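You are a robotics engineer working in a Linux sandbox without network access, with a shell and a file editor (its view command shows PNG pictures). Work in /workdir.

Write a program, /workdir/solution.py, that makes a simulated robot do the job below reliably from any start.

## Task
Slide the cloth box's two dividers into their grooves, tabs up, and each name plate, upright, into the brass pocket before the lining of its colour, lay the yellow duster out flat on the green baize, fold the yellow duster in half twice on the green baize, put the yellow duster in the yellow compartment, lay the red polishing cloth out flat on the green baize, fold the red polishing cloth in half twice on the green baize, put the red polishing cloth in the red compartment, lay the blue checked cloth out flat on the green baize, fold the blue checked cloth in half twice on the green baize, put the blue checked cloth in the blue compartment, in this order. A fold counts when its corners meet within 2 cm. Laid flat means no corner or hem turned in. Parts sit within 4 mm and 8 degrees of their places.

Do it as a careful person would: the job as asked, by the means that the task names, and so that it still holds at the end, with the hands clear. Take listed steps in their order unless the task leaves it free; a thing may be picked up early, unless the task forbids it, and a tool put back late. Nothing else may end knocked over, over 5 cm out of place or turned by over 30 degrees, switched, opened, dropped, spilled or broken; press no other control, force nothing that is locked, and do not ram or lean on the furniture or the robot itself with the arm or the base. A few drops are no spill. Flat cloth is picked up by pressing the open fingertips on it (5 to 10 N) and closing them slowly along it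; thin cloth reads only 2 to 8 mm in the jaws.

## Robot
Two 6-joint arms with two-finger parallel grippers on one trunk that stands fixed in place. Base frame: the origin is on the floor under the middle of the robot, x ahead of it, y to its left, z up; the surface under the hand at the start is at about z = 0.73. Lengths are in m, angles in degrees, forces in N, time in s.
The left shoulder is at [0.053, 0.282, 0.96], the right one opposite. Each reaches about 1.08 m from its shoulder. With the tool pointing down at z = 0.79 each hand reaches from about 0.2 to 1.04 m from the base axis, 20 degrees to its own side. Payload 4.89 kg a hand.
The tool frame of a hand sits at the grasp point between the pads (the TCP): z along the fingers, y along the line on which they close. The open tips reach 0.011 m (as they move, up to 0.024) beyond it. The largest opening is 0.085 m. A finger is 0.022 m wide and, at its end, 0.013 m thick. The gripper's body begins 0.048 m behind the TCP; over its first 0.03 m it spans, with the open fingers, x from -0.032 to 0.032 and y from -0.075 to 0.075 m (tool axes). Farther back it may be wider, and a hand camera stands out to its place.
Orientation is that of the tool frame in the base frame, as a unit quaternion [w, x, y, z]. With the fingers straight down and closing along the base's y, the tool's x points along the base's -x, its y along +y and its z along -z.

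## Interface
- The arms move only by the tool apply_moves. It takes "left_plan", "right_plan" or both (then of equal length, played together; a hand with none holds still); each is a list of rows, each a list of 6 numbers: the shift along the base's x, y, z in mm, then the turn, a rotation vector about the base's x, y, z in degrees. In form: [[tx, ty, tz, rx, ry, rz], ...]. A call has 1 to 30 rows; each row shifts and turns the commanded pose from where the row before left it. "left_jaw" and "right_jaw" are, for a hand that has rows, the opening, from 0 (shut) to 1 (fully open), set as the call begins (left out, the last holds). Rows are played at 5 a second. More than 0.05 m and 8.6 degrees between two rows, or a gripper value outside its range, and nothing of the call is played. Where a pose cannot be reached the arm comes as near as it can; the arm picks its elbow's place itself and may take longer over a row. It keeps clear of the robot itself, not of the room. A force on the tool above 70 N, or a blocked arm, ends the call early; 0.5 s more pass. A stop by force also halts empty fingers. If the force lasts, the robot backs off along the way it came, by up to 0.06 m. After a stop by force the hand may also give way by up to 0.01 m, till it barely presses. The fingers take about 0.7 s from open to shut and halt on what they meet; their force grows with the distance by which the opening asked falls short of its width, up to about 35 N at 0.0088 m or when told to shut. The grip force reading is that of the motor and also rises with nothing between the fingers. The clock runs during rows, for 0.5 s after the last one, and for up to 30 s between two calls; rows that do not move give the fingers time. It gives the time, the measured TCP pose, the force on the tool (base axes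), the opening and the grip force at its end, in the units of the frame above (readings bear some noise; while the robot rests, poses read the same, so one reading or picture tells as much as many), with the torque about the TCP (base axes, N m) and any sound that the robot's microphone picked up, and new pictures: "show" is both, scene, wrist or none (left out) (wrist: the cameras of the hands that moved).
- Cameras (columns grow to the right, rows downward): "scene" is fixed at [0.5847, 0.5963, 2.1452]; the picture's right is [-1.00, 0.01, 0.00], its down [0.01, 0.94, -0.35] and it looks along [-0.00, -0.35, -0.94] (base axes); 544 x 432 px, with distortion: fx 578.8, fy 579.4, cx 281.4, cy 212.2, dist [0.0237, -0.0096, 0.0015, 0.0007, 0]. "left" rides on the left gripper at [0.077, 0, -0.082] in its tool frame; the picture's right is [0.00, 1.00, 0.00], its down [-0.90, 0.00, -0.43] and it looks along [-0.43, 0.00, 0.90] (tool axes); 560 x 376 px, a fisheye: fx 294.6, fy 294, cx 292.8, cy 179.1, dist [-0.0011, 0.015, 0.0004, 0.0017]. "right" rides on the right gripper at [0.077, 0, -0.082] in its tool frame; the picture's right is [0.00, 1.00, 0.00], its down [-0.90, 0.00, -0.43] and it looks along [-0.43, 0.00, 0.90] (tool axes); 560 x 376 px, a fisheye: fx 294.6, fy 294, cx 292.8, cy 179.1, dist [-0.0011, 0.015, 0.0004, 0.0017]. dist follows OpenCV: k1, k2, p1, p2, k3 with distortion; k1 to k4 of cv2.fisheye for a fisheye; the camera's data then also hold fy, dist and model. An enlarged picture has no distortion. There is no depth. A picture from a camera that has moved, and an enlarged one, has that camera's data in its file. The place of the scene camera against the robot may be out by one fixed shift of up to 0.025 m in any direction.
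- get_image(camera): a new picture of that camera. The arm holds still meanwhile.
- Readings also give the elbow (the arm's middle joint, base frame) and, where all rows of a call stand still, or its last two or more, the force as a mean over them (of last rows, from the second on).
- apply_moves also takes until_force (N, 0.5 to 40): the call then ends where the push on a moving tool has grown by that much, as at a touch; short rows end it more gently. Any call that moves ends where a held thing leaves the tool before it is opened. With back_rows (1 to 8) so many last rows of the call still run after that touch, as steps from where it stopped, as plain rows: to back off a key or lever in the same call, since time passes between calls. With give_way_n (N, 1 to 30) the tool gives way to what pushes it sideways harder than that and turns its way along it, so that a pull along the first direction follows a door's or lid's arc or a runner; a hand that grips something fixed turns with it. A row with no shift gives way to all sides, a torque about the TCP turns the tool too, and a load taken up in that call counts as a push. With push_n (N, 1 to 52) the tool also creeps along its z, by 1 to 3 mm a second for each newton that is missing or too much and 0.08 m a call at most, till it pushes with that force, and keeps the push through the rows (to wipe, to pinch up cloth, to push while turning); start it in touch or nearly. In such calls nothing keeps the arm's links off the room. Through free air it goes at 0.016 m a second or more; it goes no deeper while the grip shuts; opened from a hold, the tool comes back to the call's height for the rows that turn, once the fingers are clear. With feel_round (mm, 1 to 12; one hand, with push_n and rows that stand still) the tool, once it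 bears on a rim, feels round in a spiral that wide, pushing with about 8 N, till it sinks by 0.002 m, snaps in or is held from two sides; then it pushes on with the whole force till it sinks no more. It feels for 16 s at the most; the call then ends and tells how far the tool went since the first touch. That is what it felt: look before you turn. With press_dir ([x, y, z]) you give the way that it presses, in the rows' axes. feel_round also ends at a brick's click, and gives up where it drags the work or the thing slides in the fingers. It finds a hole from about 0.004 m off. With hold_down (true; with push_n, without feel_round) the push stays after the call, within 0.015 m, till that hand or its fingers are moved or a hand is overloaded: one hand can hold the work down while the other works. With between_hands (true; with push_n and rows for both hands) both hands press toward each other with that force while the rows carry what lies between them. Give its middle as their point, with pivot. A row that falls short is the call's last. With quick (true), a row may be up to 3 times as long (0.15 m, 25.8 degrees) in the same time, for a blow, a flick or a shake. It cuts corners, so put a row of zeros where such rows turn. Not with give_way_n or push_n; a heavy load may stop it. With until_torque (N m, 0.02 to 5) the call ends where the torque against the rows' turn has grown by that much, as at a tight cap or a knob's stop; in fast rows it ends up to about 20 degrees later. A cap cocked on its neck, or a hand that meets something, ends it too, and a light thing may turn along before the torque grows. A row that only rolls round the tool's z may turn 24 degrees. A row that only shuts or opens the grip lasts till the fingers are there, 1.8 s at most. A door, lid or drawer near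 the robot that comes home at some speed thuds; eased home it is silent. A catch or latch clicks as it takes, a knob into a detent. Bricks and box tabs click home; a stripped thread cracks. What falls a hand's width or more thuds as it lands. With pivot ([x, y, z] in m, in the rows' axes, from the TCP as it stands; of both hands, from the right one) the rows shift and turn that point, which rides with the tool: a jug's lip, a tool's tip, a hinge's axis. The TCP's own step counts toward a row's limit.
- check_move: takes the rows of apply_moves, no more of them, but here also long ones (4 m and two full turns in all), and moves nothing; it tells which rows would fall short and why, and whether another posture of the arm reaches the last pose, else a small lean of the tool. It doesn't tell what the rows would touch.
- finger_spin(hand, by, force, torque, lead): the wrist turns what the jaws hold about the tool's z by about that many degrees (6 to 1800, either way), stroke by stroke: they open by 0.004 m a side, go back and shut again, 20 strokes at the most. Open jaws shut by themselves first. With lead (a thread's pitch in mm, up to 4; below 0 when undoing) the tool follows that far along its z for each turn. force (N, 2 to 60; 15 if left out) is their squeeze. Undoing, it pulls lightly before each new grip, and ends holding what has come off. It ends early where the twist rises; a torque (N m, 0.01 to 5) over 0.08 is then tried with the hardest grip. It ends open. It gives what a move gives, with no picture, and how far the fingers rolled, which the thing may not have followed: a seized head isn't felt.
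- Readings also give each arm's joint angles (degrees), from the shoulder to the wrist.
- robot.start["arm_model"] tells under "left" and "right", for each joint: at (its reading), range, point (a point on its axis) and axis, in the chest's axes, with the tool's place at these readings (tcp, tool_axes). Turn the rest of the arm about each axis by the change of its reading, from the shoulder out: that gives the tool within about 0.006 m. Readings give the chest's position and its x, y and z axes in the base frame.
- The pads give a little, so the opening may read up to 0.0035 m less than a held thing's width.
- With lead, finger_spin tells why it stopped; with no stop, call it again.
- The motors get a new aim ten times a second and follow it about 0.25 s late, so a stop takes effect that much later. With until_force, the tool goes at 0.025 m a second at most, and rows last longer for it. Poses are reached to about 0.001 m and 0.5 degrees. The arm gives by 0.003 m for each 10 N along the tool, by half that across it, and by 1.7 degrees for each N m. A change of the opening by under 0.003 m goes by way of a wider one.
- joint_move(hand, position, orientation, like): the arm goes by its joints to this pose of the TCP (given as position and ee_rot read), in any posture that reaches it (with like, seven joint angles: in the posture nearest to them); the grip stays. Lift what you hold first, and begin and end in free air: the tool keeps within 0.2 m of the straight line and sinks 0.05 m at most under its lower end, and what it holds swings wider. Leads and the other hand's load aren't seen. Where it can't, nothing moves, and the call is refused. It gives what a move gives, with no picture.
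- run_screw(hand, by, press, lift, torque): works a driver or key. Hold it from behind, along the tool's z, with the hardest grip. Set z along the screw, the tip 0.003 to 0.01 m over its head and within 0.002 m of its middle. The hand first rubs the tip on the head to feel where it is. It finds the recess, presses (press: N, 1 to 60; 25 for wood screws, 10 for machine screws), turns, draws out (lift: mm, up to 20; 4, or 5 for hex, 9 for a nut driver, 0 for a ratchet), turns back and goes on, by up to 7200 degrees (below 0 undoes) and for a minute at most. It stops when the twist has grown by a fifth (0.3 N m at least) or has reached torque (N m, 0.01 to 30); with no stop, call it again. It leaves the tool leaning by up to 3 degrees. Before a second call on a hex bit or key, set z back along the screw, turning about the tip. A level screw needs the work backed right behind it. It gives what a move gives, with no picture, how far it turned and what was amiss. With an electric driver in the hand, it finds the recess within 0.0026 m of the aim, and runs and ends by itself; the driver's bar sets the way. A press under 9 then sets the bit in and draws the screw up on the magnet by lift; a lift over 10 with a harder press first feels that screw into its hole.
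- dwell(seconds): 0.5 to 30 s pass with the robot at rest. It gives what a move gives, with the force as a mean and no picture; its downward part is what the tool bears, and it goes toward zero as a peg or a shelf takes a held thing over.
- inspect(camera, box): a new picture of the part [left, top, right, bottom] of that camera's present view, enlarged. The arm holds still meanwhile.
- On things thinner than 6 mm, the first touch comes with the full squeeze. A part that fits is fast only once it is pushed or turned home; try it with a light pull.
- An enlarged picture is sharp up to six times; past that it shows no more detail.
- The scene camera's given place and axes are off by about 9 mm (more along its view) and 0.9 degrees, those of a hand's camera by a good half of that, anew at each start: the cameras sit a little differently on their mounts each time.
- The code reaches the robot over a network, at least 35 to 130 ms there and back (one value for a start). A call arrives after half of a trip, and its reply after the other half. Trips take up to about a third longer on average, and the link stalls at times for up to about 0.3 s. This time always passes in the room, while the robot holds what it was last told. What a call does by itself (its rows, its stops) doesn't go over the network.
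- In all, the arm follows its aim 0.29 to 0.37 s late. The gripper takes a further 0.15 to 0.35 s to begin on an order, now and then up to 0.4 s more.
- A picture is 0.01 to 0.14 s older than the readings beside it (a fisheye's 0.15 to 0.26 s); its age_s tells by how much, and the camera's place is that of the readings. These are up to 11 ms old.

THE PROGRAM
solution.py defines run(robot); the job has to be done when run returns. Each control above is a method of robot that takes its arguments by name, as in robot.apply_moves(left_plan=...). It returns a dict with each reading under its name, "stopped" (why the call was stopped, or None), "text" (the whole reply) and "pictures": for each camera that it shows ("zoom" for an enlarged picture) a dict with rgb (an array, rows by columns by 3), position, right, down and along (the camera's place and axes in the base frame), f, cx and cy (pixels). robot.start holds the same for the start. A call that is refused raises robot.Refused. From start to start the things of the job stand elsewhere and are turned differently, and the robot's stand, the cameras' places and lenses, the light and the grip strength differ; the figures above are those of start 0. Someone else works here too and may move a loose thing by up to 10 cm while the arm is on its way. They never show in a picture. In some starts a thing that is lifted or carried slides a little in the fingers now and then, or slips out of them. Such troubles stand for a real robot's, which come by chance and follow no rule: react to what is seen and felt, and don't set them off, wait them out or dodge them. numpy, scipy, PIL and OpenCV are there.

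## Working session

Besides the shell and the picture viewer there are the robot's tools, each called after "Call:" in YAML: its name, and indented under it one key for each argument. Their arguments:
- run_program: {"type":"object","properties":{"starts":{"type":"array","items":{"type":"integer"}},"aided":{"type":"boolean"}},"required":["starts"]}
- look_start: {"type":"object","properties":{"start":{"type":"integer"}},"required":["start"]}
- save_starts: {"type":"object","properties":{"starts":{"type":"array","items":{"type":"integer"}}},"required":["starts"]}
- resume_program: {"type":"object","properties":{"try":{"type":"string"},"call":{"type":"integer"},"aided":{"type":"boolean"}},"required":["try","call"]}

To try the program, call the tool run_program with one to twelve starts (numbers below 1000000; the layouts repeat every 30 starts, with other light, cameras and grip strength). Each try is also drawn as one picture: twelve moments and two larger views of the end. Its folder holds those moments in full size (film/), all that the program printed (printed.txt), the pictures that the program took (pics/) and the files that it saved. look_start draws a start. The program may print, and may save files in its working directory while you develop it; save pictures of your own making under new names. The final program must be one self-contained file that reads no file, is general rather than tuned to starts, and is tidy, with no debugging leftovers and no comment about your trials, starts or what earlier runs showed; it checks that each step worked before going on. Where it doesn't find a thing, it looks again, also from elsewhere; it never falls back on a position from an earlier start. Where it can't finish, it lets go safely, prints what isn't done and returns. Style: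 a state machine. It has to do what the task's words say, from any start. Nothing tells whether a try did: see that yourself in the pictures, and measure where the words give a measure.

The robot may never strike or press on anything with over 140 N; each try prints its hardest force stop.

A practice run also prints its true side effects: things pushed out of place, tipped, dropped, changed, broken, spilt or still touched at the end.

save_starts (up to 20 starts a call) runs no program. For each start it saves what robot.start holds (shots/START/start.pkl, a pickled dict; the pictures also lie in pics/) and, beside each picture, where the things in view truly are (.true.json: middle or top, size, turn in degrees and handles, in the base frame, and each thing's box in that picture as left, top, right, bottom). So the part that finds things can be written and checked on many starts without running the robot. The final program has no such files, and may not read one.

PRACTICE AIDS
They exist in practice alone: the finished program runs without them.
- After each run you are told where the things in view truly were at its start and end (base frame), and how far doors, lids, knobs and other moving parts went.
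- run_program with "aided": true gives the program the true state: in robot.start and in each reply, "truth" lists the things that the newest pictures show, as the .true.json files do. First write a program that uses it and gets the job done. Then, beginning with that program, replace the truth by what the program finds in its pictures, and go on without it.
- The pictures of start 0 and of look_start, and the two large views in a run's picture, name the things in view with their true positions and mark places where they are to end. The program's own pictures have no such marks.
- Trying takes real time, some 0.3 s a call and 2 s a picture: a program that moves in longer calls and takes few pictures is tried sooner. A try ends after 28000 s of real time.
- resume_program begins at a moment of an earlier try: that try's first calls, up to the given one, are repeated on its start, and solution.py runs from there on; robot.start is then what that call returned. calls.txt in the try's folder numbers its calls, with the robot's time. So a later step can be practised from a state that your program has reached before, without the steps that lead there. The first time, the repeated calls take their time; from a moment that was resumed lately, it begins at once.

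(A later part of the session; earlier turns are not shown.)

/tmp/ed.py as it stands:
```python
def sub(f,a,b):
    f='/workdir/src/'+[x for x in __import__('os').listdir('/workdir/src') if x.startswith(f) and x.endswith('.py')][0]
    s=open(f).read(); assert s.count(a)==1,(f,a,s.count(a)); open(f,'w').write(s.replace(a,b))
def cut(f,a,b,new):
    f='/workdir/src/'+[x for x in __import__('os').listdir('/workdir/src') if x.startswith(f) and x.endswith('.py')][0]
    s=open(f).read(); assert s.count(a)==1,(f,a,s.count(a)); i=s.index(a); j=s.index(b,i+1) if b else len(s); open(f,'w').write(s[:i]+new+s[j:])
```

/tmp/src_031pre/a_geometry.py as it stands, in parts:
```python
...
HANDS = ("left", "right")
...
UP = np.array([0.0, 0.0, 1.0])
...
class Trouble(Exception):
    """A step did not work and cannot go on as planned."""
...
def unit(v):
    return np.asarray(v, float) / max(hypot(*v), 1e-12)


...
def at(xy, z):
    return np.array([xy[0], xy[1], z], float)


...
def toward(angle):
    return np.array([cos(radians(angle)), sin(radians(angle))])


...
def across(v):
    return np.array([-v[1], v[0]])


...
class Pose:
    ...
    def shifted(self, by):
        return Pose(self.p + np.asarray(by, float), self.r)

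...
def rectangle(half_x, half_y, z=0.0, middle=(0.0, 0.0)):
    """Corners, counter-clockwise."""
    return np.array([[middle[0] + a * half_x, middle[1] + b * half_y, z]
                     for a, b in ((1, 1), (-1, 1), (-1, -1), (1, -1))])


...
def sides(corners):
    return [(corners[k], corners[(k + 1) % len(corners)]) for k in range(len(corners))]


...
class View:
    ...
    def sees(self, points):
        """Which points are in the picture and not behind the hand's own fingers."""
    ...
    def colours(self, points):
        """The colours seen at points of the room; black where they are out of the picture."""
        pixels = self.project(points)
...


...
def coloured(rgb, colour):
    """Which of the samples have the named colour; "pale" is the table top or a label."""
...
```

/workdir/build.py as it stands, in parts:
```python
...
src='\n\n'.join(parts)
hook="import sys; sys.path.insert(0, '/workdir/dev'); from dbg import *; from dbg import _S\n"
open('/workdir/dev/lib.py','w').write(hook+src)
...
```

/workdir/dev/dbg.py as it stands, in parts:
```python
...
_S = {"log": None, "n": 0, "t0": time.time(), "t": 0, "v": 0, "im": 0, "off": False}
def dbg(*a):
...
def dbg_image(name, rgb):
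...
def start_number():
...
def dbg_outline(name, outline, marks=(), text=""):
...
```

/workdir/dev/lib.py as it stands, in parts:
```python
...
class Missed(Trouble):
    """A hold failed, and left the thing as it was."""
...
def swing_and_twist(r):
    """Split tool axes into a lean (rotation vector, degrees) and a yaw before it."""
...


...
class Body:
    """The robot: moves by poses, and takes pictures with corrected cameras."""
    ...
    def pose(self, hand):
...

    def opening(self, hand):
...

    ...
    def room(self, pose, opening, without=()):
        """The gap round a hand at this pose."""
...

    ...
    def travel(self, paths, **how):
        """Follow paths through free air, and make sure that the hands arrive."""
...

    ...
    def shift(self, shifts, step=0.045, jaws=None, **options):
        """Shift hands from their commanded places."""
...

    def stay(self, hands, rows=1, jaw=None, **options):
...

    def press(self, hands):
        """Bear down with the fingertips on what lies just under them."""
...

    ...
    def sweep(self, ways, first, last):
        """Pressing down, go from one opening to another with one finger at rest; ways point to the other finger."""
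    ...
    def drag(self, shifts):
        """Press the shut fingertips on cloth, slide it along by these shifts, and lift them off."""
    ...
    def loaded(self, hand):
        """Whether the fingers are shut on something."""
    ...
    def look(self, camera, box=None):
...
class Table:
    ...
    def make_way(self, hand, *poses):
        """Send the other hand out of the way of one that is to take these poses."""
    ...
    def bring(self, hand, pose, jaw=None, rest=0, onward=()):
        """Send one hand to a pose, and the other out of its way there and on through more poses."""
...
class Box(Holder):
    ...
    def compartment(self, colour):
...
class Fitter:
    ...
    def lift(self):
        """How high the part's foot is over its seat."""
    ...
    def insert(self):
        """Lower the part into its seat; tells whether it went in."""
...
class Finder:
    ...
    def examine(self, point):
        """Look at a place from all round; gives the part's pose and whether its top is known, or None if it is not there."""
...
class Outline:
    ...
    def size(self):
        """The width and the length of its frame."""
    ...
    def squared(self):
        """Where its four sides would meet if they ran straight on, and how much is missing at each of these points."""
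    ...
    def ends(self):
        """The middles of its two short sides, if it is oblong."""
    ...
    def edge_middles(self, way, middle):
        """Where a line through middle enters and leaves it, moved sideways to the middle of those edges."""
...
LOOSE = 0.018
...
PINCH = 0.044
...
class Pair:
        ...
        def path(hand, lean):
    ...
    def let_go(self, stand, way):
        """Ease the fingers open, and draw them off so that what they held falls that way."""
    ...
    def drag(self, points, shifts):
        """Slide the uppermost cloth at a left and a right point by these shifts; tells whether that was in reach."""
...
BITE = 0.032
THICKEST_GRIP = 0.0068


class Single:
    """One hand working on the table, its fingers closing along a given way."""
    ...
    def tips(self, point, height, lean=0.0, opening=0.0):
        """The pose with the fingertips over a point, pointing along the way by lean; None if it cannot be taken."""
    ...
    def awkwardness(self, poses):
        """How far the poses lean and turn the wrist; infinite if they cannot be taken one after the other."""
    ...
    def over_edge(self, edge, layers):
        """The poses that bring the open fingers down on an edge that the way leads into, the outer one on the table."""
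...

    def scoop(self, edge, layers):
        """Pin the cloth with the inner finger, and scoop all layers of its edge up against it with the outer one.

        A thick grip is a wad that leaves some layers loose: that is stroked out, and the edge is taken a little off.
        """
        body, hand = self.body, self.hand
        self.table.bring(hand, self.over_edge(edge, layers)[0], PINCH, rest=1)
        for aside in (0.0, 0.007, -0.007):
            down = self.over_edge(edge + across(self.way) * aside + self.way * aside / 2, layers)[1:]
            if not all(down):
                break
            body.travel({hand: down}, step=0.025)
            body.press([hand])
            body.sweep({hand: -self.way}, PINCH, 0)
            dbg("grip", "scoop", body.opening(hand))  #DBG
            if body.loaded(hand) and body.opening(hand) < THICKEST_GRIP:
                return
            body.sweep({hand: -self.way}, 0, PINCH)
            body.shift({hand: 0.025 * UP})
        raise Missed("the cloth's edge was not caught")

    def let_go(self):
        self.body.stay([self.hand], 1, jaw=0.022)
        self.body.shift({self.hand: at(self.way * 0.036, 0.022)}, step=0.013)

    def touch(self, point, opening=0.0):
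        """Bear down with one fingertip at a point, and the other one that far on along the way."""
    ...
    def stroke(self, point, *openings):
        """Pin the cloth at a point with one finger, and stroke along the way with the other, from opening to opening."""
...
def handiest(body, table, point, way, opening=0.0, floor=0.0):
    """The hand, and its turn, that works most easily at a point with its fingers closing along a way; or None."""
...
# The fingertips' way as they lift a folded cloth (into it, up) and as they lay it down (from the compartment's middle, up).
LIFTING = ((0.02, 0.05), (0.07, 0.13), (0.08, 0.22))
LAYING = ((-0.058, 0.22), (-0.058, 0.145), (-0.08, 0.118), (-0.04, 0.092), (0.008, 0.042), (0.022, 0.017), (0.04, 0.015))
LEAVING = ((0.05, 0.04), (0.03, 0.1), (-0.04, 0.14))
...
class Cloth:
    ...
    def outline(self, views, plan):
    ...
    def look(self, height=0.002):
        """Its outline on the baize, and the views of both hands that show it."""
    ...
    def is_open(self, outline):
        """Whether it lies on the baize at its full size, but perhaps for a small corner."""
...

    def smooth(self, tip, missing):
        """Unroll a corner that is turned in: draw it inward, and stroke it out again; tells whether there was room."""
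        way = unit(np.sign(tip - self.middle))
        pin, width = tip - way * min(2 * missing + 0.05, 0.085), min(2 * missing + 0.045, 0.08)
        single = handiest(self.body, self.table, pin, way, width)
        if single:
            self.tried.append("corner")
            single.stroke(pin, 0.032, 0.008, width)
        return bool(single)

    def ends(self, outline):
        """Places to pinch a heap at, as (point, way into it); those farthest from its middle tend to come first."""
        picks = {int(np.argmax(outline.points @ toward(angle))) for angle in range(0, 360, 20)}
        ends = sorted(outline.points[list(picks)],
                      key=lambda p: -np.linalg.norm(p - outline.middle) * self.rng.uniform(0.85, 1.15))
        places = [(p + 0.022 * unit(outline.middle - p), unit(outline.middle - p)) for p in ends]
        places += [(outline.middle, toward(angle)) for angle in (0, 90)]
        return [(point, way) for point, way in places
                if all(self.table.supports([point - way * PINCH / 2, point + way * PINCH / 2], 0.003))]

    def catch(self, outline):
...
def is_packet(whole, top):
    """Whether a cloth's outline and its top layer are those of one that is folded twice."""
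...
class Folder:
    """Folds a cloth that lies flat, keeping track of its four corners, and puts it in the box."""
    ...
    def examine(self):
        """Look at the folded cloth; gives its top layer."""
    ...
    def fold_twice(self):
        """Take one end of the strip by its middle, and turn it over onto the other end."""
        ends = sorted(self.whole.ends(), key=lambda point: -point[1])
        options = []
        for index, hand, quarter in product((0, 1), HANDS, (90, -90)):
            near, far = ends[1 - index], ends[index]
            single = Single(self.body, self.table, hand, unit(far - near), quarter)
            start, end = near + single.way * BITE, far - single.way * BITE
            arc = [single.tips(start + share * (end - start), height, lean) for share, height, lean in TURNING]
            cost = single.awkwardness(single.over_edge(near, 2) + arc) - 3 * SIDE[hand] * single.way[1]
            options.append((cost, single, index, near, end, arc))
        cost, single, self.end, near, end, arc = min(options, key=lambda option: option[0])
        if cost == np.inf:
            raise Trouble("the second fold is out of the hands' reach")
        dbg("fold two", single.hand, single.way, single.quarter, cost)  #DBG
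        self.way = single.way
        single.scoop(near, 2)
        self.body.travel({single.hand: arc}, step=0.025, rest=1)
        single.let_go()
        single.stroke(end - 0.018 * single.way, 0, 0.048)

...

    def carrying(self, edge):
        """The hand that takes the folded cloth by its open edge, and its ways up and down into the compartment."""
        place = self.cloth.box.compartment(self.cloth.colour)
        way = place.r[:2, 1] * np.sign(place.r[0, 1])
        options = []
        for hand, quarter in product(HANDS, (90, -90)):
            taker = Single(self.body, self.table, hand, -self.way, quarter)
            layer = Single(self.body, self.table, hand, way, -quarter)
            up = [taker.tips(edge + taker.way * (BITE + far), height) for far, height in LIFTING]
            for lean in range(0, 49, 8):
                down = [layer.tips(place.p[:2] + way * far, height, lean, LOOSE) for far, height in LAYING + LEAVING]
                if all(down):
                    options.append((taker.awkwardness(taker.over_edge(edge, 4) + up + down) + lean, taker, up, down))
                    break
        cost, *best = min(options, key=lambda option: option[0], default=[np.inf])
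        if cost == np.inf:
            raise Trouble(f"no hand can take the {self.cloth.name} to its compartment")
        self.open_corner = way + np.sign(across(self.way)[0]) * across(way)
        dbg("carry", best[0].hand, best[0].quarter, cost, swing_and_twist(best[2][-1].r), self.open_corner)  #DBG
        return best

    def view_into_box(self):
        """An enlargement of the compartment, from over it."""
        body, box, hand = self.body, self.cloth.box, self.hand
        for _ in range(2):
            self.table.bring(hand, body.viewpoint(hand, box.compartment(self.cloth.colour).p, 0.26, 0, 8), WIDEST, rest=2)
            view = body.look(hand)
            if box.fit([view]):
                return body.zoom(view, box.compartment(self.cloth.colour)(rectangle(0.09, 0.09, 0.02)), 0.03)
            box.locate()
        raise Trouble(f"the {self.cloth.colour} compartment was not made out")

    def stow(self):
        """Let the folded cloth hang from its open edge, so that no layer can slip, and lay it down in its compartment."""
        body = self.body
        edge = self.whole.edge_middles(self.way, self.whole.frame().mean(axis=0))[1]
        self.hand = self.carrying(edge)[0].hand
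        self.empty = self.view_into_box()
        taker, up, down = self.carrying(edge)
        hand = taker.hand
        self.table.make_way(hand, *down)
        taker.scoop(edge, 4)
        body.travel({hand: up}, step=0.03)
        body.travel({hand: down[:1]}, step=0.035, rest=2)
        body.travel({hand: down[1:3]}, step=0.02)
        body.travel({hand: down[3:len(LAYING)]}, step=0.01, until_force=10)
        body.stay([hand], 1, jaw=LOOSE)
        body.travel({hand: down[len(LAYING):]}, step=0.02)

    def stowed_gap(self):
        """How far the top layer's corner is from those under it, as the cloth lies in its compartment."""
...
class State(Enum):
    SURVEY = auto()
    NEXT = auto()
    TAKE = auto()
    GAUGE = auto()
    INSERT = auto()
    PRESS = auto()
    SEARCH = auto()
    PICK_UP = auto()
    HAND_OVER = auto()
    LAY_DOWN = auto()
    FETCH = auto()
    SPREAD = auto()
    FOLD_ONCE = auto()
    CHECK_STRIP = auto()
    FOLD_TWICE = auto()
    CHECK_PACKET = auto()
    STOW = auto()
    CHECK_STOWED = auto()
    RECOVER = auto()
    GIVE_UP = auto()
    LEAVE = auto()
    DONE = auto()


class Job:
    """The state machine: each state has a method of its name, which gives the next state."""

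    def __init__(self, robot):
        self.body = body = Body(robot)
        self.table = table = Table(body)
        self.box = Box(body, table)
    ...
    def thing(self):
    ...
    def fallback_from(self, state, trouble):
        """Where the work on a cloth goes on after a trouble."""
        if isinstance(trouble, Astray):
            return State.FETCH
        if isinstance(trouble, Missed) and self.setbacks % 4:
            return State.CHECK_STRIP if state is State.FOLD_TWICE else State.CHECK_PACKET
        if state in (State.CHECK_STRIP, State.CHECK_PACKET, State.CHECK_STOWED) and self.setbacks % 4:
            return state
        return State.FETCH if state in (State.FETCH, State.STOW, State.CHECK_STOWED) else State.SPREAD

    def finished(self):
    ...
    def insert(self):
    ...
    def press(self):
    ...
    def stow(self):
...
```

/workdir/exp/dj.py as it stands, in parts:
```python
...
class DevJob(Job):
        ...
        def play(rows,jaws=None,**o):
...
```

```bash
cd /workdir; cat src/e_outline.py | sed -n '1,159p' | grep -v '^\s*$' | cut -c1-150; grep -n "^class Plan" -A32 src/a_geometry.py | cut -c1-150
```

```text
# ---------------------------------------------------------------- a cloth's outline
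# Weights of red, green and blue that give a cloth's shading without its pattern.
PLAIN = {"yellow": (1, 0, 0), "red": (1, 0, 0), "blue": (-0.48, 0, 1)}
Corner = namedtuple("Corner", "tip legs angle blunt")
def patch_of(colour, views, plan, visible):
    """The cells of a plan that have a colour in all views in which they are visible."""
    shown = [morph(coloured(view.colours(plan.points), colour), cv2.MORPH_CLOSE,
                   2 * int((0.003 if colour == "blue" else 0.001) / plan.cell) + 1) for view in views]
    _S["picture"] = sum(v.colours(plan.points) * s[..., None] for v, s in zip(views, visible)) / np.maximum(np.sum(visible, 0), 1)[..., None]  #DBG
    return morph(np.all(shown | ~np.array(visible), axis=0) & np.any(visible, axis=0), cv2.MORPH_OPEN, 3)
def hem_lines(view, colour, plan):
    """The cells of a plan that lie in a thin dark line, as along the edge of a layer of cloth."""
    light = np.log(np.maximum(view.colours(plan.points) @ np.float32(PLAIN[colour]), 0) + 5)
    depth = cv2.morphologyEx(cv2.GaussianBlur(light, (0, 0), 0.6), cv2.MORPH_BLACKHAT, np.ones((5, 5), np.uint8))
    offsets = np.indices((11, 11)).T - 5
    strokes = [np.maximum(1 - np.abs(offsets @ toward(angle)), 0) for angle in range(0, 180, 15)]
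    lasting = np.max([cv2.filter2D(depth, -1, stroke / stroke.sum()) for stroke in strokes], axis=0)
    noise = np.median(lasting[coloured(view.colours(plan.points), colour)])
    return without_specks((np.minimum(lasting, depth) > 0.035 + noise) & view.sees(plan.points), 16)
def top_layer(views, colour, whole):
    """The outline of the uppermost layer of a folded cloth: what its middle is joined to without a hem between."""
    plan = Plan(whole.points.min(0) - 0.01, whole.points.max(0) + 0.01, whole.plan.points[0, 0, 2], 0.0008)
    nearest = np.argmin([np.linalg.norm(plan.points - view.pose.p, axis=-1) for view in views], axis=0)
    smooth = plan.region(whole.points) & ~np.choose(nearest, [hem_lines(view, colour, plan) for view in views])
    core = biggest_patch(cv2.erode(smooth.astype(np.uint8), np.ones((37, 37), np.uint8), borderValue=0))
    _S["picture"] = np.choose(nearest[..., None], [v.colours(plan.points) for v in views]) * (0.5 + 0.5 * smooth[..., None])  #DBG
    return Outline(cv2.dilate(core.astype(np.uint8), np.ones((41, 41), np.uint8)), plan)
class Outline:
    """The outline of the biggest patch of a plan's cells, counter-clockwise."""
    def __init__(self, mask, plan):
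        self.picture = _S["picture"]  #DBG
        contours, _ = cv2.findContours(biggest_patch(mask).astype(np.uint8), cv2.RETR_EXTERNAL, cv2.CHAIN_APPROX_NONE)
        if not contours:
            raise Astray("the cloth is not where it was looked for")
        self.plan, self.points = plan, plan.place(contours[0][:, 0])
        x, y = self.points.T
        area = np.sum(x * np.roll(y, -1) - y * np.roll(x, -1)) / 2
        self.points, self.area = self.points[::1 if area > 0 else -1], abs(area)
        self.mask = plan.region(self.points)
        rows, columns = np.nonzero(self.mask)
        self.middle = plan.place([columns.mean(), rows.mean()])
        self.corners = self.find_corners() if self.area > 0.002 else []
    def cut_off(self, views):
        """Whether it may go on beyond what the views or the plan take in."""
        unseen = ~np.any([view.sees(self.plan.points) for view in views], axis=0)
        unseen[[0, -1]] = unseen[:, [0, -1]] = True
        return np.sum(morph(unseen, cv2.MORPH_DILATE, 5) & self.mask) * self.plan.cell > 0.05
    def covers(self, points):
        return sample(self.mask.astype(np.float32), self.plan.pixel(points)) > 0.5
    def gap(self, point):
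        return np.linalg.norm(self.points - point, axis=1).min()
    def within(self, point):
        """The point itself if it is covered, else the nearest one that is."""
        return point if self.covers(point) else self.points[np.argmin(np.linalg.norm(self.points - point, axis=1))]
    def leg(self, index, sense):
        """The straight stretch that leaves the outline's point: a point of it, its way and its length."""
        run = np.roll(self.points, -index, axis=0)
        run = np.vstack([run[:1], run[:0:-1]]) if sense < 0 else run
        first = int(0.008 / self.plan.cell)
        last = first + 4
        while last < len(run) // 2:
            chord = run[last] - run[first]
            if np.abs((run[first:last] - run[first]) @ across(unit(chord))).max() > 0.002 + 0.02 * np.linalg.norm(chord):
                break
            last += 2
        part = run[first:min(last - 3, first + int(0.07 / self.plan.cell))]
        way = np.linalg.svd(part - part.mean(0))[2][0]
        return part.mean(0), way * np.sign(way @ (run[last] - run[0])), np.linalg.norm(run[last - 2] - run[0])
    def find_corners(self):
        """The outline's convex bends, each with the two straight legs that meet in it."""
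        arm = int(0.02 / self.plan.cell)
        before = self.points - np.roll(self.points, arm, axis=0)
        after = np.roll(self.points, -arm, axis=0) - self.points
        bend = np.degrees(np.arctan2(before[:, 0] * after[:, 1] - before[:, 1] * after[:, 0], np.sum(before * after, 1)))
        corners = []
        while bend.max() > 40:
            index = int(np.argmax(bend))
            bend[np.arange(index - arm, index + arm + 1) % len(bend)] = 0
            (p, u, a), (q, v, b) = self.leg(index, 1), self.leg(index, -1)
            angle = np.degrees(np.arccos(np.clip(u @ v, -1, 1)))
            tip = p + u * ((q - p) @ across(v)) / (u @ across(v)) if abs(u @ across(v)) > 0.76 else self.points[index]
            corners.append(Corner(tip, ((u, a), (v, b)), angle, self.gap(tip)))
        return corners
    def frame(self):
        """The corners of the smallest rectangle round it: near right, far right, far left, near left."""
        box = cv2.boxPoints(cv2.minAreaRect((self.points * 1000).astype(np.float32))).astype(float) / 1000
        return np.array(sorted(box, key=lambda p: heading(p - box.mean(0))))
    def size(self):
        """The width and the length of its frame."""
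        return sorted(np.linalg.norm(a - b) for a, b in sides(self.frame())[:2])
    def corner_near(self, point, within=0.035):
        near = [corner for corner in self.corners if np.linalg.norm(corner.tip - point) < within]
        return min(near, key=lambda corner: np.linalg.norm(corner.tip - point), default=None)
    def quadrilateral(self):
        """Its four outermost points, in the order of frame."""
        frame = self.frame()
        return np.array([self.points[np.argmax(self.points @ unit(p - frame.mean(0)))] for p in frame])
    def squared(self):
        """Where its four sides would meet if they ran straight on, and how much is missing at each of these points."""
        frame, tips = self.frame(), []
        for before, point, after in zip(np.roll(frame, 1, axis=0), frame, np.roll(frame, -1, axis=0)):
            axes = np.array([unit(after - point), unit(before - point)])
            outermost = self.points[np.argmin(self.points @ axes.sum(axis=0))]
            local = (self.points - outermost) @ axes.T
            lines = []
            for along, depth in (local.T, local.T[::-1]):
                near = (along > 0.022) & (along < 0.065) & (depth < 0.6 * along)
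                slope = np.clip(np.polyfit(along[near], depth[near], 1)[0], -0.1, 0.1) if near.sum() > 20 else 0.0
                lines.append((slope, np.median((depth - slope * along)[near]) if near.any() else 0.0))
            (a, b), (c, d) = lines
            tips.append(outermost + np.linalg.solve([[-a, 1], [1, -c]], [b, d]) @ axes)
        return np.array(tips), np.array([np.linalg.norm(tip - self.within(tip)) for tip in tips])
    def own_corners(self):
        """Where the cloth's corners lie if what is missing at each is turned in."""
        tips, missing = self.squared()
        return np.array([tip + unit(self.middle - tip) * max(gap, 2 * gap - 0.005) for tip, gap in zip(tips, missing)])
    def ends(self):
        """The middles of its two short sides, if it is oblong."""
        a, b, c, _ = frame = self.frame()
        return self.edge_middles(unit(max(b - a, c - b, key=np.linalg.norm)), frame.mean(0))
    def edge_middles(self, way, middle):
        """Where a line through middle enters and leaves it, moved sideways to the middle of those edges."""
        found = []
        for out in (-way, way):
            along, aside = (self.points - middle) @ out, (self.points - middle) @ across(way)
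            depth = np.median(along[(along > 0) & (np.abs(aside) < 0.02)])
            band = aside[(along > depth - 0.045) & (along < depth - 0.02)]
            found.append(middle + out * depth + across(way) * (np.percentile(band, 15) + np.percentile(band, 85)) / 2)
        return found
    def straying(self, polygon):
        """How far the outline gets from a polygon."""
        contour = (polygon * 1000).astype(np.float32)
        return max(abs(cv2.pointPolygonTest(contour, tuple(p), True)) for p in self.points[::3] * 1000) / 1000
234:class Plan:
235-    """A grid of square cells on a level plane; rows run along x and columns along y."""
236-
237-    def __init__(self, low, high, z, cell):
238-        self.low, self.cell = np.array(low, float), cell
239-        self.shape = tuple(np.round((np.array(high) - self.low) / cell).astype(int))
240-        rows, columns = np.indices(self.shape)
241-        self.points = np.dstack([self.low[0] + rows * cell, self.low[1] + columns * cell,
242-                                 np.full(self.shape, float(z))])
243-
244-    def place(self, pixels):
245-        return self.low + np.asarray(pixels, float)[..., ::-1] * self.cell
246-
247-    def pixel(self, points):
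248-        return ((np.asarray(points, float)[..., :2] - self.low) / self.cell)[..., ::-1]
249-
250-    def region(self, polygon):
251-        mask = np.zeros(self.shape, np.uint8)
252-        cv2.fillPoly(mask, [np.round(self.pixel(polygon) * 16).astype(np.int32)], 1, shift=4)
253-        return mask > 0
254-
255-
256-def hue_saturation_value(rgb):
257-    hsv = cv2.cvtColor(np.ascontiguousarray(rgb, np.float32).reshape(-1, 1, 3) / 255, cv2.COLOR_RGB2HSV)
258-    return [hsv[..., k].reshape(rgb.shape[:-1]) for k in range(3)]
259-
260-
261-# Middle of the hue, its spread, and the least saturation.
262-HUES = {"green": (143, 38, 0.26), "yellow": (45, 12, 0.58), "red": (356, 11, 0.50),
263-        "blue": (221, 22, 0.22), "oak": (34, 10, 0.24), "mahogany": (14, 11, 0.22)}
264-
265-
266-def coloured(rgb, colour):
```

```bash
cd /workdir; cp -r src /tmp/src_032pre; cat dev/ed.py; cat > /tmp/e1.py <<'E'
import sys; sys.path.insert(0,'/workdir/dev')
from ed import *
cut('f_','    def scoop(self, edge, layers):','    def let_go(self):\n        self.body.stay([self.hand]','''    def left_behind(self, edge, colour):
        """How much of the ground from which an edge was lifted the hand's camera still sees under cloth."""
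        view = self.body.look(self.hand)
        spots = [at(edge + self.way * far + across(self.way) * aside, self.level + 0.002)
                 for far, aside in product(np.linspace(0.002, 0.02, 10), np.linspace(-0.06, 0.06, 61))]
        dbg_peek(view, edge, self.way, self.level, colour, spots)  #DBG
        return np.mean(coloured(view.colours(spots), colour) & view.sees(spots))

    def scoop(self, edge, layers, colour, lift):
        """Pin the cloth with the inner finger, scoop its edge up against it with the outer one, and lift it.

        If a layer stays behind, the edge is laid back and stroked out.
        """
        body, hand = self.body, self.hand
        above, *down = self.over_edge(edge, layers)
        self.table.bring(hand, above, PINCH, rest=1)
        body.travel({hand: down}, step=0.025)
        body.press([hand])
        body.sweep({hand: -self.way}, PINCH, 0)
        dbg("grip", "scoop", body.opening(hand))  #DBG
        if body.loaded(hand):
            taken = body.pose(hand)
            body.travel({hand: lift}, step=0.025, rest=1)
            if self.left_behind(edge, colour) < 0.1:
                return
            body.travel({hand: lift[-2::-1] + [taken.shifted(0.002 * UP)]}, step=0.015)
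            body.press([hand])
        body.sweep({hand: -self.way}, 0, PINCH)
        body.shift({hand: 0.04 * UP})
        raise Trouble("not all layers of the cloth's edge were caught")

''')
sub('f_','THICKEST_GRIP = 0.0068\n','')
sub('g_','LIFTING = ((0.02, 0.05), (0.07, 0.13), (0.08, 0.22))','LIFTING = ((0.012, 0.03), (0.04, 0.06), (0.07, 0.13), (0.08, 0.22))')
sub('h_','''        single.scoop(near, 2)
        self.body.travel({single.hand: arc}, step=0.025, rest=1)''','''        single.scoop(near, 2, self.cloth.colour, arc[:2])
        self.body.travel({single.hand: arc[2:]}, step=0.025, rest=1)''')
cut('h_','    def carrying(self, edge):','    def view_into_box(self):','''    def carrying(self, edge, inward):
        """The hand that takes the folded cloth by an edge, and its ways up and down into the compartment."""
        place = self.cloth.box.compartment(self.cloth.colour)
        way = place.r[:2, 1] * np.sign(place.r[0, 1])
        options = []
        for hand, quarter in product(HANDS, (90, -90)):
            taker, layer = (Single(self.body, self.table, hand, ahead, quarter) for ahead in (inward, way))
            up = [taker.tips(edge + inward * (BITE + far), height) for far, height in LIFTING]
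            for lean in range(0, 49, 8):
                down = [layer.tips(place.p[:2] + way * far, height, lean, LOOSE) for far, height in LAYING + LEAVING]
                if all(down):
                    options.append((taker.awkwardness(taker.over_edge(edge, 4) + up + down) + lean, taker, up, down))
                    break
        cost, *best = min(options, key=lambda option: option[0], default=[np.inf])
        if cost == np.inf:
            raise Trouble(f"no hand can take the {self.cloth.name} to its compartment")
        self.open_corner = np.sign(self.way[1]) * across(way) - way
        dbg("carry", best[0].hand, best[0].quarter, cost, swing_and_twist(best[2][-1].r), self.open_corner)  #DBG
        return best

''')
cut('h_','    def stow(self):','        body.travel({hand: down[:1]}','''    def stow(self):
        """Let the cloth hang from its first fold, which keeps the layers together, and lay it down in its compartment."""
        body, frame = self.body, self.whole.frame()
        inward = max((unit(b - a) for a, b in sides(frame)), key=lambda way: way[0])
        edge = self.whole.edge_middles(inward, frame.mean(axis=0))[0]
        self.hand = self.carrying(edge, inward)[0].hand
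        self.empty = self.view_into_box()
        taker, up, down = self.carrying(edge, inward)
        hand = taker.hand
        self.table.make_way(hand, *down)
        taker.scoop(edge, 4, self.cloth.colour, up[:2])
        body.travel({hand: up[2:]}, step=0.03)
''')
sub('z_','''        if isinstance(trouble, Missed) and self.setbacks % 4:
            return State.CHECK_STRIP if state is State.FOLD_TWICE else State.CHECK_PACKET
        if state in (State.CHECK_STRIP, State.CHECK_PACKET, State.CHECK_STOWED) and self.setbacks % 4:
            return state
''','''        if state in CHECKED_AGAIN and self.setbacks % 5:
            return CHECKED_AGAIN[state]
''')
sub('z_','''    DONE = auto()

''','''    DONE = auto()


# The check that tells, after a trouble in a state, whether the folds are still good.
CHECKED_AGAIN = {State.CHECK_STRIP: State.CHECK_STRIP, State.FOLD_TWICE: State.CHECK_STRIP,
                 State.CHECK_PACKET: State.CHECK_PACKET, State.STOW: State.CHECK_PACKET,
                 State.CHECK_STOWED: State.CHECK_STOWED}

''')
cut('g_','    def smooth(self, tip, missing):','    def ends(self, outline):','''    def smooth(self, tip, missing):
        """Unroll a corner that is turned in: draw it inward, and stroke it out again; tells whether there was room.

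        A large or stubborn one is first rubbed inward, which loosens the roll.
        """
        way, rubbing = unit(np.sign(tip - self.middle)), missing > 0.01 or self.tried[-1:] == ["corner"]
        far = 2 * missing + (0.06 if rubbing else 0.05)
        pin, width = tip - way * min(far, 0.085), min(far - 0.005, 0.08)
        single = handiest(self.body, self.table, pin, way, width)
        if not single:
            return False
        self.tried.append("corner")
        roll = tip - way * (missing + 0.008)
        if rubbing and single.tips(roll, 0.002):
            single.touch(roll)
            self.body.drag({single.hand: -way * min(missing + 0.01, 0.03)})
        single.stroke(pin, 0.032, 0.008, width)
        return True

''')
E
python3 /tmp/e1.py; grep -n -B1 -A3 "class Missed" src/*.py; grep -n "def sees" -A8 src/a_geometry.py; grep -n "def colours" -A6 src/a_geometry.py; cat build.py
```

```text
def sub(f,a,b):
    f='/workdir/src/'+[x for x in __import__('os').listdir('/workdir/src') if x.startswith(f) and x.endswith('.py')][0]
    s=open(f).read(); assert s.count(a)==1,(f,a,s.count(a)); open(f,'w').write(s.replace(a,b))
def cut(f,a,b,new):
    f='/workdir/src/'+[x for x in __import__('os').listdir('/workdir/src') if x.startswith(f) and x.endswith('.py')][0]
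    s=open(f).read(); assert s.count(a)==1,(f,a,s.count(a)); i=s.index(a); j=s.index(b,i+1) if b else len(s); open(f,'w').write(s[:i]+new+s[j:])
src/a_geometry.py-23-
src/a_geometry.py:24:class Missed(Trouble):
src/a_geometry.py-25-    """A hold failed, and left the thing as it was."""
src/a_geometry.py-26-
src/a_geometry.py-27-
215:    def sees(self, points):
216-        """Which points are in the picture and not behind the hand's own fingers."""
217-        shown = self.shows(self.project(points), 2)
218-        if self.grip is None:
219-            return shown
220-        pose, opening = self.grip
221-        eye = pose.inverse()(self.pose.p)
222-        way = pose.inverse()(points) - eye
223-        front, back = (eye + way * (x - eye[0]) / np.minimum(way[..., :1], -1e-6) for x in (0.02, -0.014))
228:    def colours(self, points):
229-        """The colours seen at points of the room; black where they are out of the picture."""
230-        pixels = self.project(points)
231-        return sample(self.rgb, pixels) * self.shows(pixels)[..., None]
232-
233-
234-class Plan:
#!/usr/bin/env python3
"""build.py [experiment.py ...] : development build;  build.py final : the clean file"""
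import sys,glob,re
args=sys.argv[1:]
parts=[open(f).read().rstrip('\n')+'\n' for f in sorted(glob.glob('/workdir/src/*.py'))]
src='\n\n'.join(parts)
hook="import sys; sys.path.insert(0, '/workdir/dev'); from dbg import *; from dbg import _S\n"
open('/workdir/dev/lib.py','w').write(hook+src)
if args==['final']:
    src=''.join(l for l in src.splitlines(True) if not l.rstrip().endswith('#DBG'))
    assert 'dbg' not in src.lower()
else:
    src=hook+src+''.join('\n\n'+open(a).read() for a in (['/workdir/exp/common.py']+args if args else []))
open('/workdir/solution.py','w').write(src)
compile(src,'solution.py','exec')
```

```bash
cd /workdir; sed -n '14,28p' src/a_geometry.py; python3 - <<'E'
import sys; sys.path.insert(0,'/workdir/dev')
from ed import *
sub('a_','''class Missed(Trouble):
    """A hold failed, and left the thing as it was."""


''','')
E
cat >> dev/dbg.py <<'E'
def dbg_peek(view, edge, way, level, colour, spots):
    if _S["off"]: return
    a, b = np.meshgrid(np.arange(-0.1, 0.1, 0.001), np.arange(0.13, -0.03, -0.001)); ac = np.array([-way[1], way[0]])
    P = np.dstack([edge[0] + b * way[0] + a * ac[0], edge[1] + b * way[1] + a * ac[1], 0 * a + level + 0.002])
    im = np.ascontiguousarray(np.clip(view.colours(P) * 1.2, 0, 255).astype(np.uint8))
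    cv2.rectangle(im, (40, 110), (160, 128), (255, 255, 255), 1)
    cv2.putText(im, f"{_S.get('tag','')} {view.grip[1]*1000:.1f}", (2, 155), 0, 0.45, (255, 255, 255), 1); dbg_image("peek", im)
E
cat > exp/e25.py <<'E'
SEED=100
V={'k':'A','layers':2,'force':False}
_over,_sweep,_left=Single.over_edge,Body.sweep,Single.left_behind
def theta(w): return np.degrees(np.arcsin((0.001*V['layers']+0.0001)/(max(w,0.006)+0.013)))*(1 if V['layers']==2 else 0.85)
def over_edge(self,edge,layers):
    V['layers']=layers
    if V['k']=='A': return _over(self,edge,layers)
    return [self.tips(edge+self.way*(BITE-PINCH/2),h,theta(PINCH),PINCH) for h in (0.1,0.025,0.001)]
def sweep(self,ways,first,last):
    if not (V.get('in') and V['k']=='B' and last==0): return _sweep(self,ways,first,last)
    ws=np.linspace(first,last,5)
    for a,b in zip(ws,ws[1:]):
        rows={h:[np.r_[w*500*(b-a),0,across(w)*(min(theta(b),9)-min(theta(a),9)),0],np.zeros(6)] for h,w in ways.items()}
        self.play(rows,{h:b for h in ways},push_n=9)
def left(self,edge,colour):
    x=_left(self,edge,colour); dbg('PEEK',V['k'],V['layers'],colour,round(self.body.opening(self.hand)*1000,1),round(x,3),V['force']); return 1 if V['force'] else x
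_scoop=Single.scoop
def scoop(self,*a):
    V['in']=True; _S['tag']=V['k']+str(a[1])
    try: _scoop(self,*a)
    finally: V['in']=False
Single.over_edge,Body.sweep,Single.left_behind,Single.scoop=over_edge,sweep,left,scoop
class Bench(DevJob):
    n=0
    def spread(self):
        cloth=self.thing; outline,_=cloth.look(); self.setbacks=0
        if cloth.is_open(outline):
            tips,missing=outline.squared()
            if missing.max()<0.009:
                dbg('FLAT',cloth.tried); self.folder=Folder(cloth,outline); return State.FOLD_ONCE
            dbg('ear',missing)
            if cloth.tried[-2:]!=['corner']*2 and cloth.smooth(tips[np.argmax(missing)],missing.max()): return State.SPREAD
        cloth.spread(outline); return State.SPREAD
    def fold_twice(self):
        self.n+=1; self.setbacks=0; V['k']='AB'[(self.n+self.S)%2]; V['force']=self.n<=self.trials and self.body.readings['t']<450
        return DevJob.fold_twice(self)
    def stow(self):
        f,body,table=self.folder,self.body,self.table; V['force']=False; sign=1; done=0
        for n in range(7):
            if sign>0 and (done>=4 or n>=4 or body.readings['t']>self.cap-110): break
            V['k']='AB'[(n+self.S)%2]; fr=f.whole.frame(); into=max((unit(b-a) for a,b in sides(fr)),key=lambda w:sign*w[0]); way=toward(0)*sign
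            edge=f.whole.edge_middles(into,fr.mean(axis=0))[0]; opts=[]
            for hand,q in product(HANDS,(90,-90)):
                t=Single(body,table,hand,into,q); l=Single(body,table,hand,way,q,-0.006)
                up=[t.tips(edge+into*(BITE+far),h) for far,h in LIFTING]; down=[l.tips(table.middle+way*(far-0.01),h,16*(sign>0),LOOSE) for far,h in LAYING+LEAVING]
                opts.append((t.awkwardness(t.over_edge(edge,4)+up+down),t,up,down))
            cost,t,up,down=min(opts,key=lambda o:o[0]); hand=t.hand
            if cost==np.inf: dbg('NOWAY'); return State.SPREAD
            try:
                table.make_way(hand,*down); t.scoop(edge,4,self.thing.colour,up[:2])
                body.travel({hand:up[2:]},step=0.03); body.travel({hand:down[:1]},step=0.035,rest=2); body.travel({hand:down[1:3]},step=0.02)
                body.travel({hand:down[3:len(LAYING)]},step=0.01,until_force=10); body.stay([hand],1,jaw=LOOSE); body.travel({hand:down[len(LAYING):]},step=0.02)
                sign=-sign; done+=1
            except Trouble as e:
                dbg('MISSED',e)
                if 'layers' not in str(e): raise
            top=f.examine(); dbg_outline('carried',top); dbg('CARRIED',np.array(f.whole.size()),top.area)
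            if not is_packet(f.whole,top): return State.SPREAD
        if sign<0: return State.SPREAD
        f.stow(); self.check_stowed_once(); return self.finished()
    def check_stowed_once(self):
        try: self.folder.stowed_gap()
        except Trouble as e: dbg('TROUBLE',e)
def run(robot):
    S=start_number(); _S['lenient']=True
    j=Bench(robot); j.S=S; j.trials=4 if S%2 else 2; j.rigid=False; j.cap=680
    j.run()
E
python3 build.py exp/dj.py exp/e25.py; cat dev/t_cloth.py | head -60; ls dev/cal | tr '\n' ' '
```

```text
OTHER = {"left": "right", "right": "left"}
SIDE = {"left": 1.0, "right": -1.0}
UP = np.array([0.0, 0.0, 1.0])
GAMMA = 2.2


class Trouble(Exception):
    """A step did not work and cannot go on as planned."""


class Missed(Trouble):
    """A hold failed, and left the thing as it was."""


class Astray(Trouble):
from fake import *
import time,dbg as D
from multiprocessing import Pool
def one(n):
    job,T=make2(n); R=job.body.robot; m=job.table.middle; out=[]; box=job.box
    box.parts=dict(zip(job.to_do[:5],box.grooves+[box.pockets[c] for c in COLOURS])); box.put(box.place)
    L.dbg=lambda *a: out.append(a[1][0]+str(round(a[3]))+'/'+str(round(float(np.linalg.norm(a[4][0]))))) if a[0]=='carry' else None
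    L.dbg_outline=lambda *a:None
    sq=lambda x0,x1,y0,y1:np.array([(x0,y0),(x1,y0),(x1,y1),(x0,y1)])+m+[-0.012*(n%30 in(7,16,28)),0]
    for c in job.cloths:
        def world(*a): R.polys=[(c.colour,sq(*a))]
        try:
            world(-0.136,0.136,-0.136,0.136); o,_=c.look(); assert c.is_open(o) or n in(7,16,28); tips,_=o.squared()
            if c.colour=='red':
                for k in range(4):
                    try: c.smooth(tips[k],0.01)
                    except Trouble as e: out.append(f'!ear{k}')
            f=Folder(c,o)
            if c.colour=='red': f.fold_once()
            world(0,0.136,-0.136,0.136); g=f.first_gap()
            if c.colour=='red':
                try: f.match_first()
                except Trouble as e: out.append('!drag')
            f.fold_twice(); world(0,0.136,*((0,0.136) if f.end==0 else (-0.136,0))); g2=f.second_gap(); f.match_second(); R.polys=[]; f.stow(); pc=box.compartment(c.colour).p; R.polys=[(c.colour,rectangle(0.068,0.068,0,pc)[:,:2])]; g3=f.stowed_gap(); f.match_second(); out.append('g3=%.0f'%(g3*1000))
            assert max(g,g2)<0.01,(g,g2)
        except (Trouble,AssertionError) as e: out.append(f'!!{c.colour} {e}')
    return f'{n} {np.round(m,2)} t{R.t:.0f} '+' | '.join(out)
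with Pool(2) as p:
    for l in p.map(one,[int(a) for a in sys.argv[1:]] or range(30)): print(l)
0.pkl 1.pkl 19.pkl 2.pkl 26.pkl 3.pkl 4.pkl 5.pkl 6.pkl 7.pkl 8.pkl 9.pkl gains.pkl s0.pkl s11.pkl s12.pkl s16.pkl s17.pkl s19.pkl s2.pkl s21.pkl s26.pkl s27.pkl s28.pkl s3.pkl s4.pkl s61.pkl s65.pkl s66.pkl s68.pkl s7.pkl s70.pkl s73.pkl s74.pkl s75.pkl s78.pkl s80.pkl s82.pkl s83.pkl s9.pkl 
```

```bash
cd /workdir/dev; sed -i 's/^def one(n):/_lb=L.Single.left_behind; L.Single.left_behind=lambda *a: 0*_lb(*a)\ndef one(n):/' t_cloth.py; time python3 t_cloth.py 3 26 19 7 11 9 16 28 2>&1 | tail -20
```

```text
3 [0.47 0.34] t355 l33/24 | l33/24 | g3=3 | l32/24 | l32/24 | g3=2 | l35/24 | l35/24 | g3=3
26 [ 0.57 -0.26] t349 r25/16 | r25/16 | g3=2 | r30/16 | r30/16 | g3=2 | r17/8 | r17/8 | g3=2
19 [ 0.67 -0.06] t344 r24/16 | r24/16 | g3=2 | l36/16 | l36/16 | g3=2 | r25/16 | r25/16 | g3=2
7 [0.67 0.04] t303 r24/8 | r24/8 | g3=2 | r11/0 | r11/0 | g3=2 | l17/0 | l17/0 | g3=3
11 [ 0.47 -0.06] t350 l22/16 | l22/16 | g3=2 | l23/16 | l23/16 | g3=2 | r26/16 | r26/16 | g3=2
9 [0.57 0.04] t344 r31/24 | r31/24 | g3=2 | l32/24 | l32/24 | g3=2 | r33/24 | r33/24 | g3=2
16 [ 0.62 -0.01] t300 r10/0 | r10/0 | g3=2 | r9/0 | r9/0 | g3=2 | l8/0 | l8/0 | g3=2
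28 [ 0.52 -0.01] t326 l10/0 | l10/0 | g3=2 | l7/0 | l7/0 | g3=2 | r25/16 | r25/16 | g3=2
real	1m19.331s
user	2m18.764s
sys	0m7.423s
```

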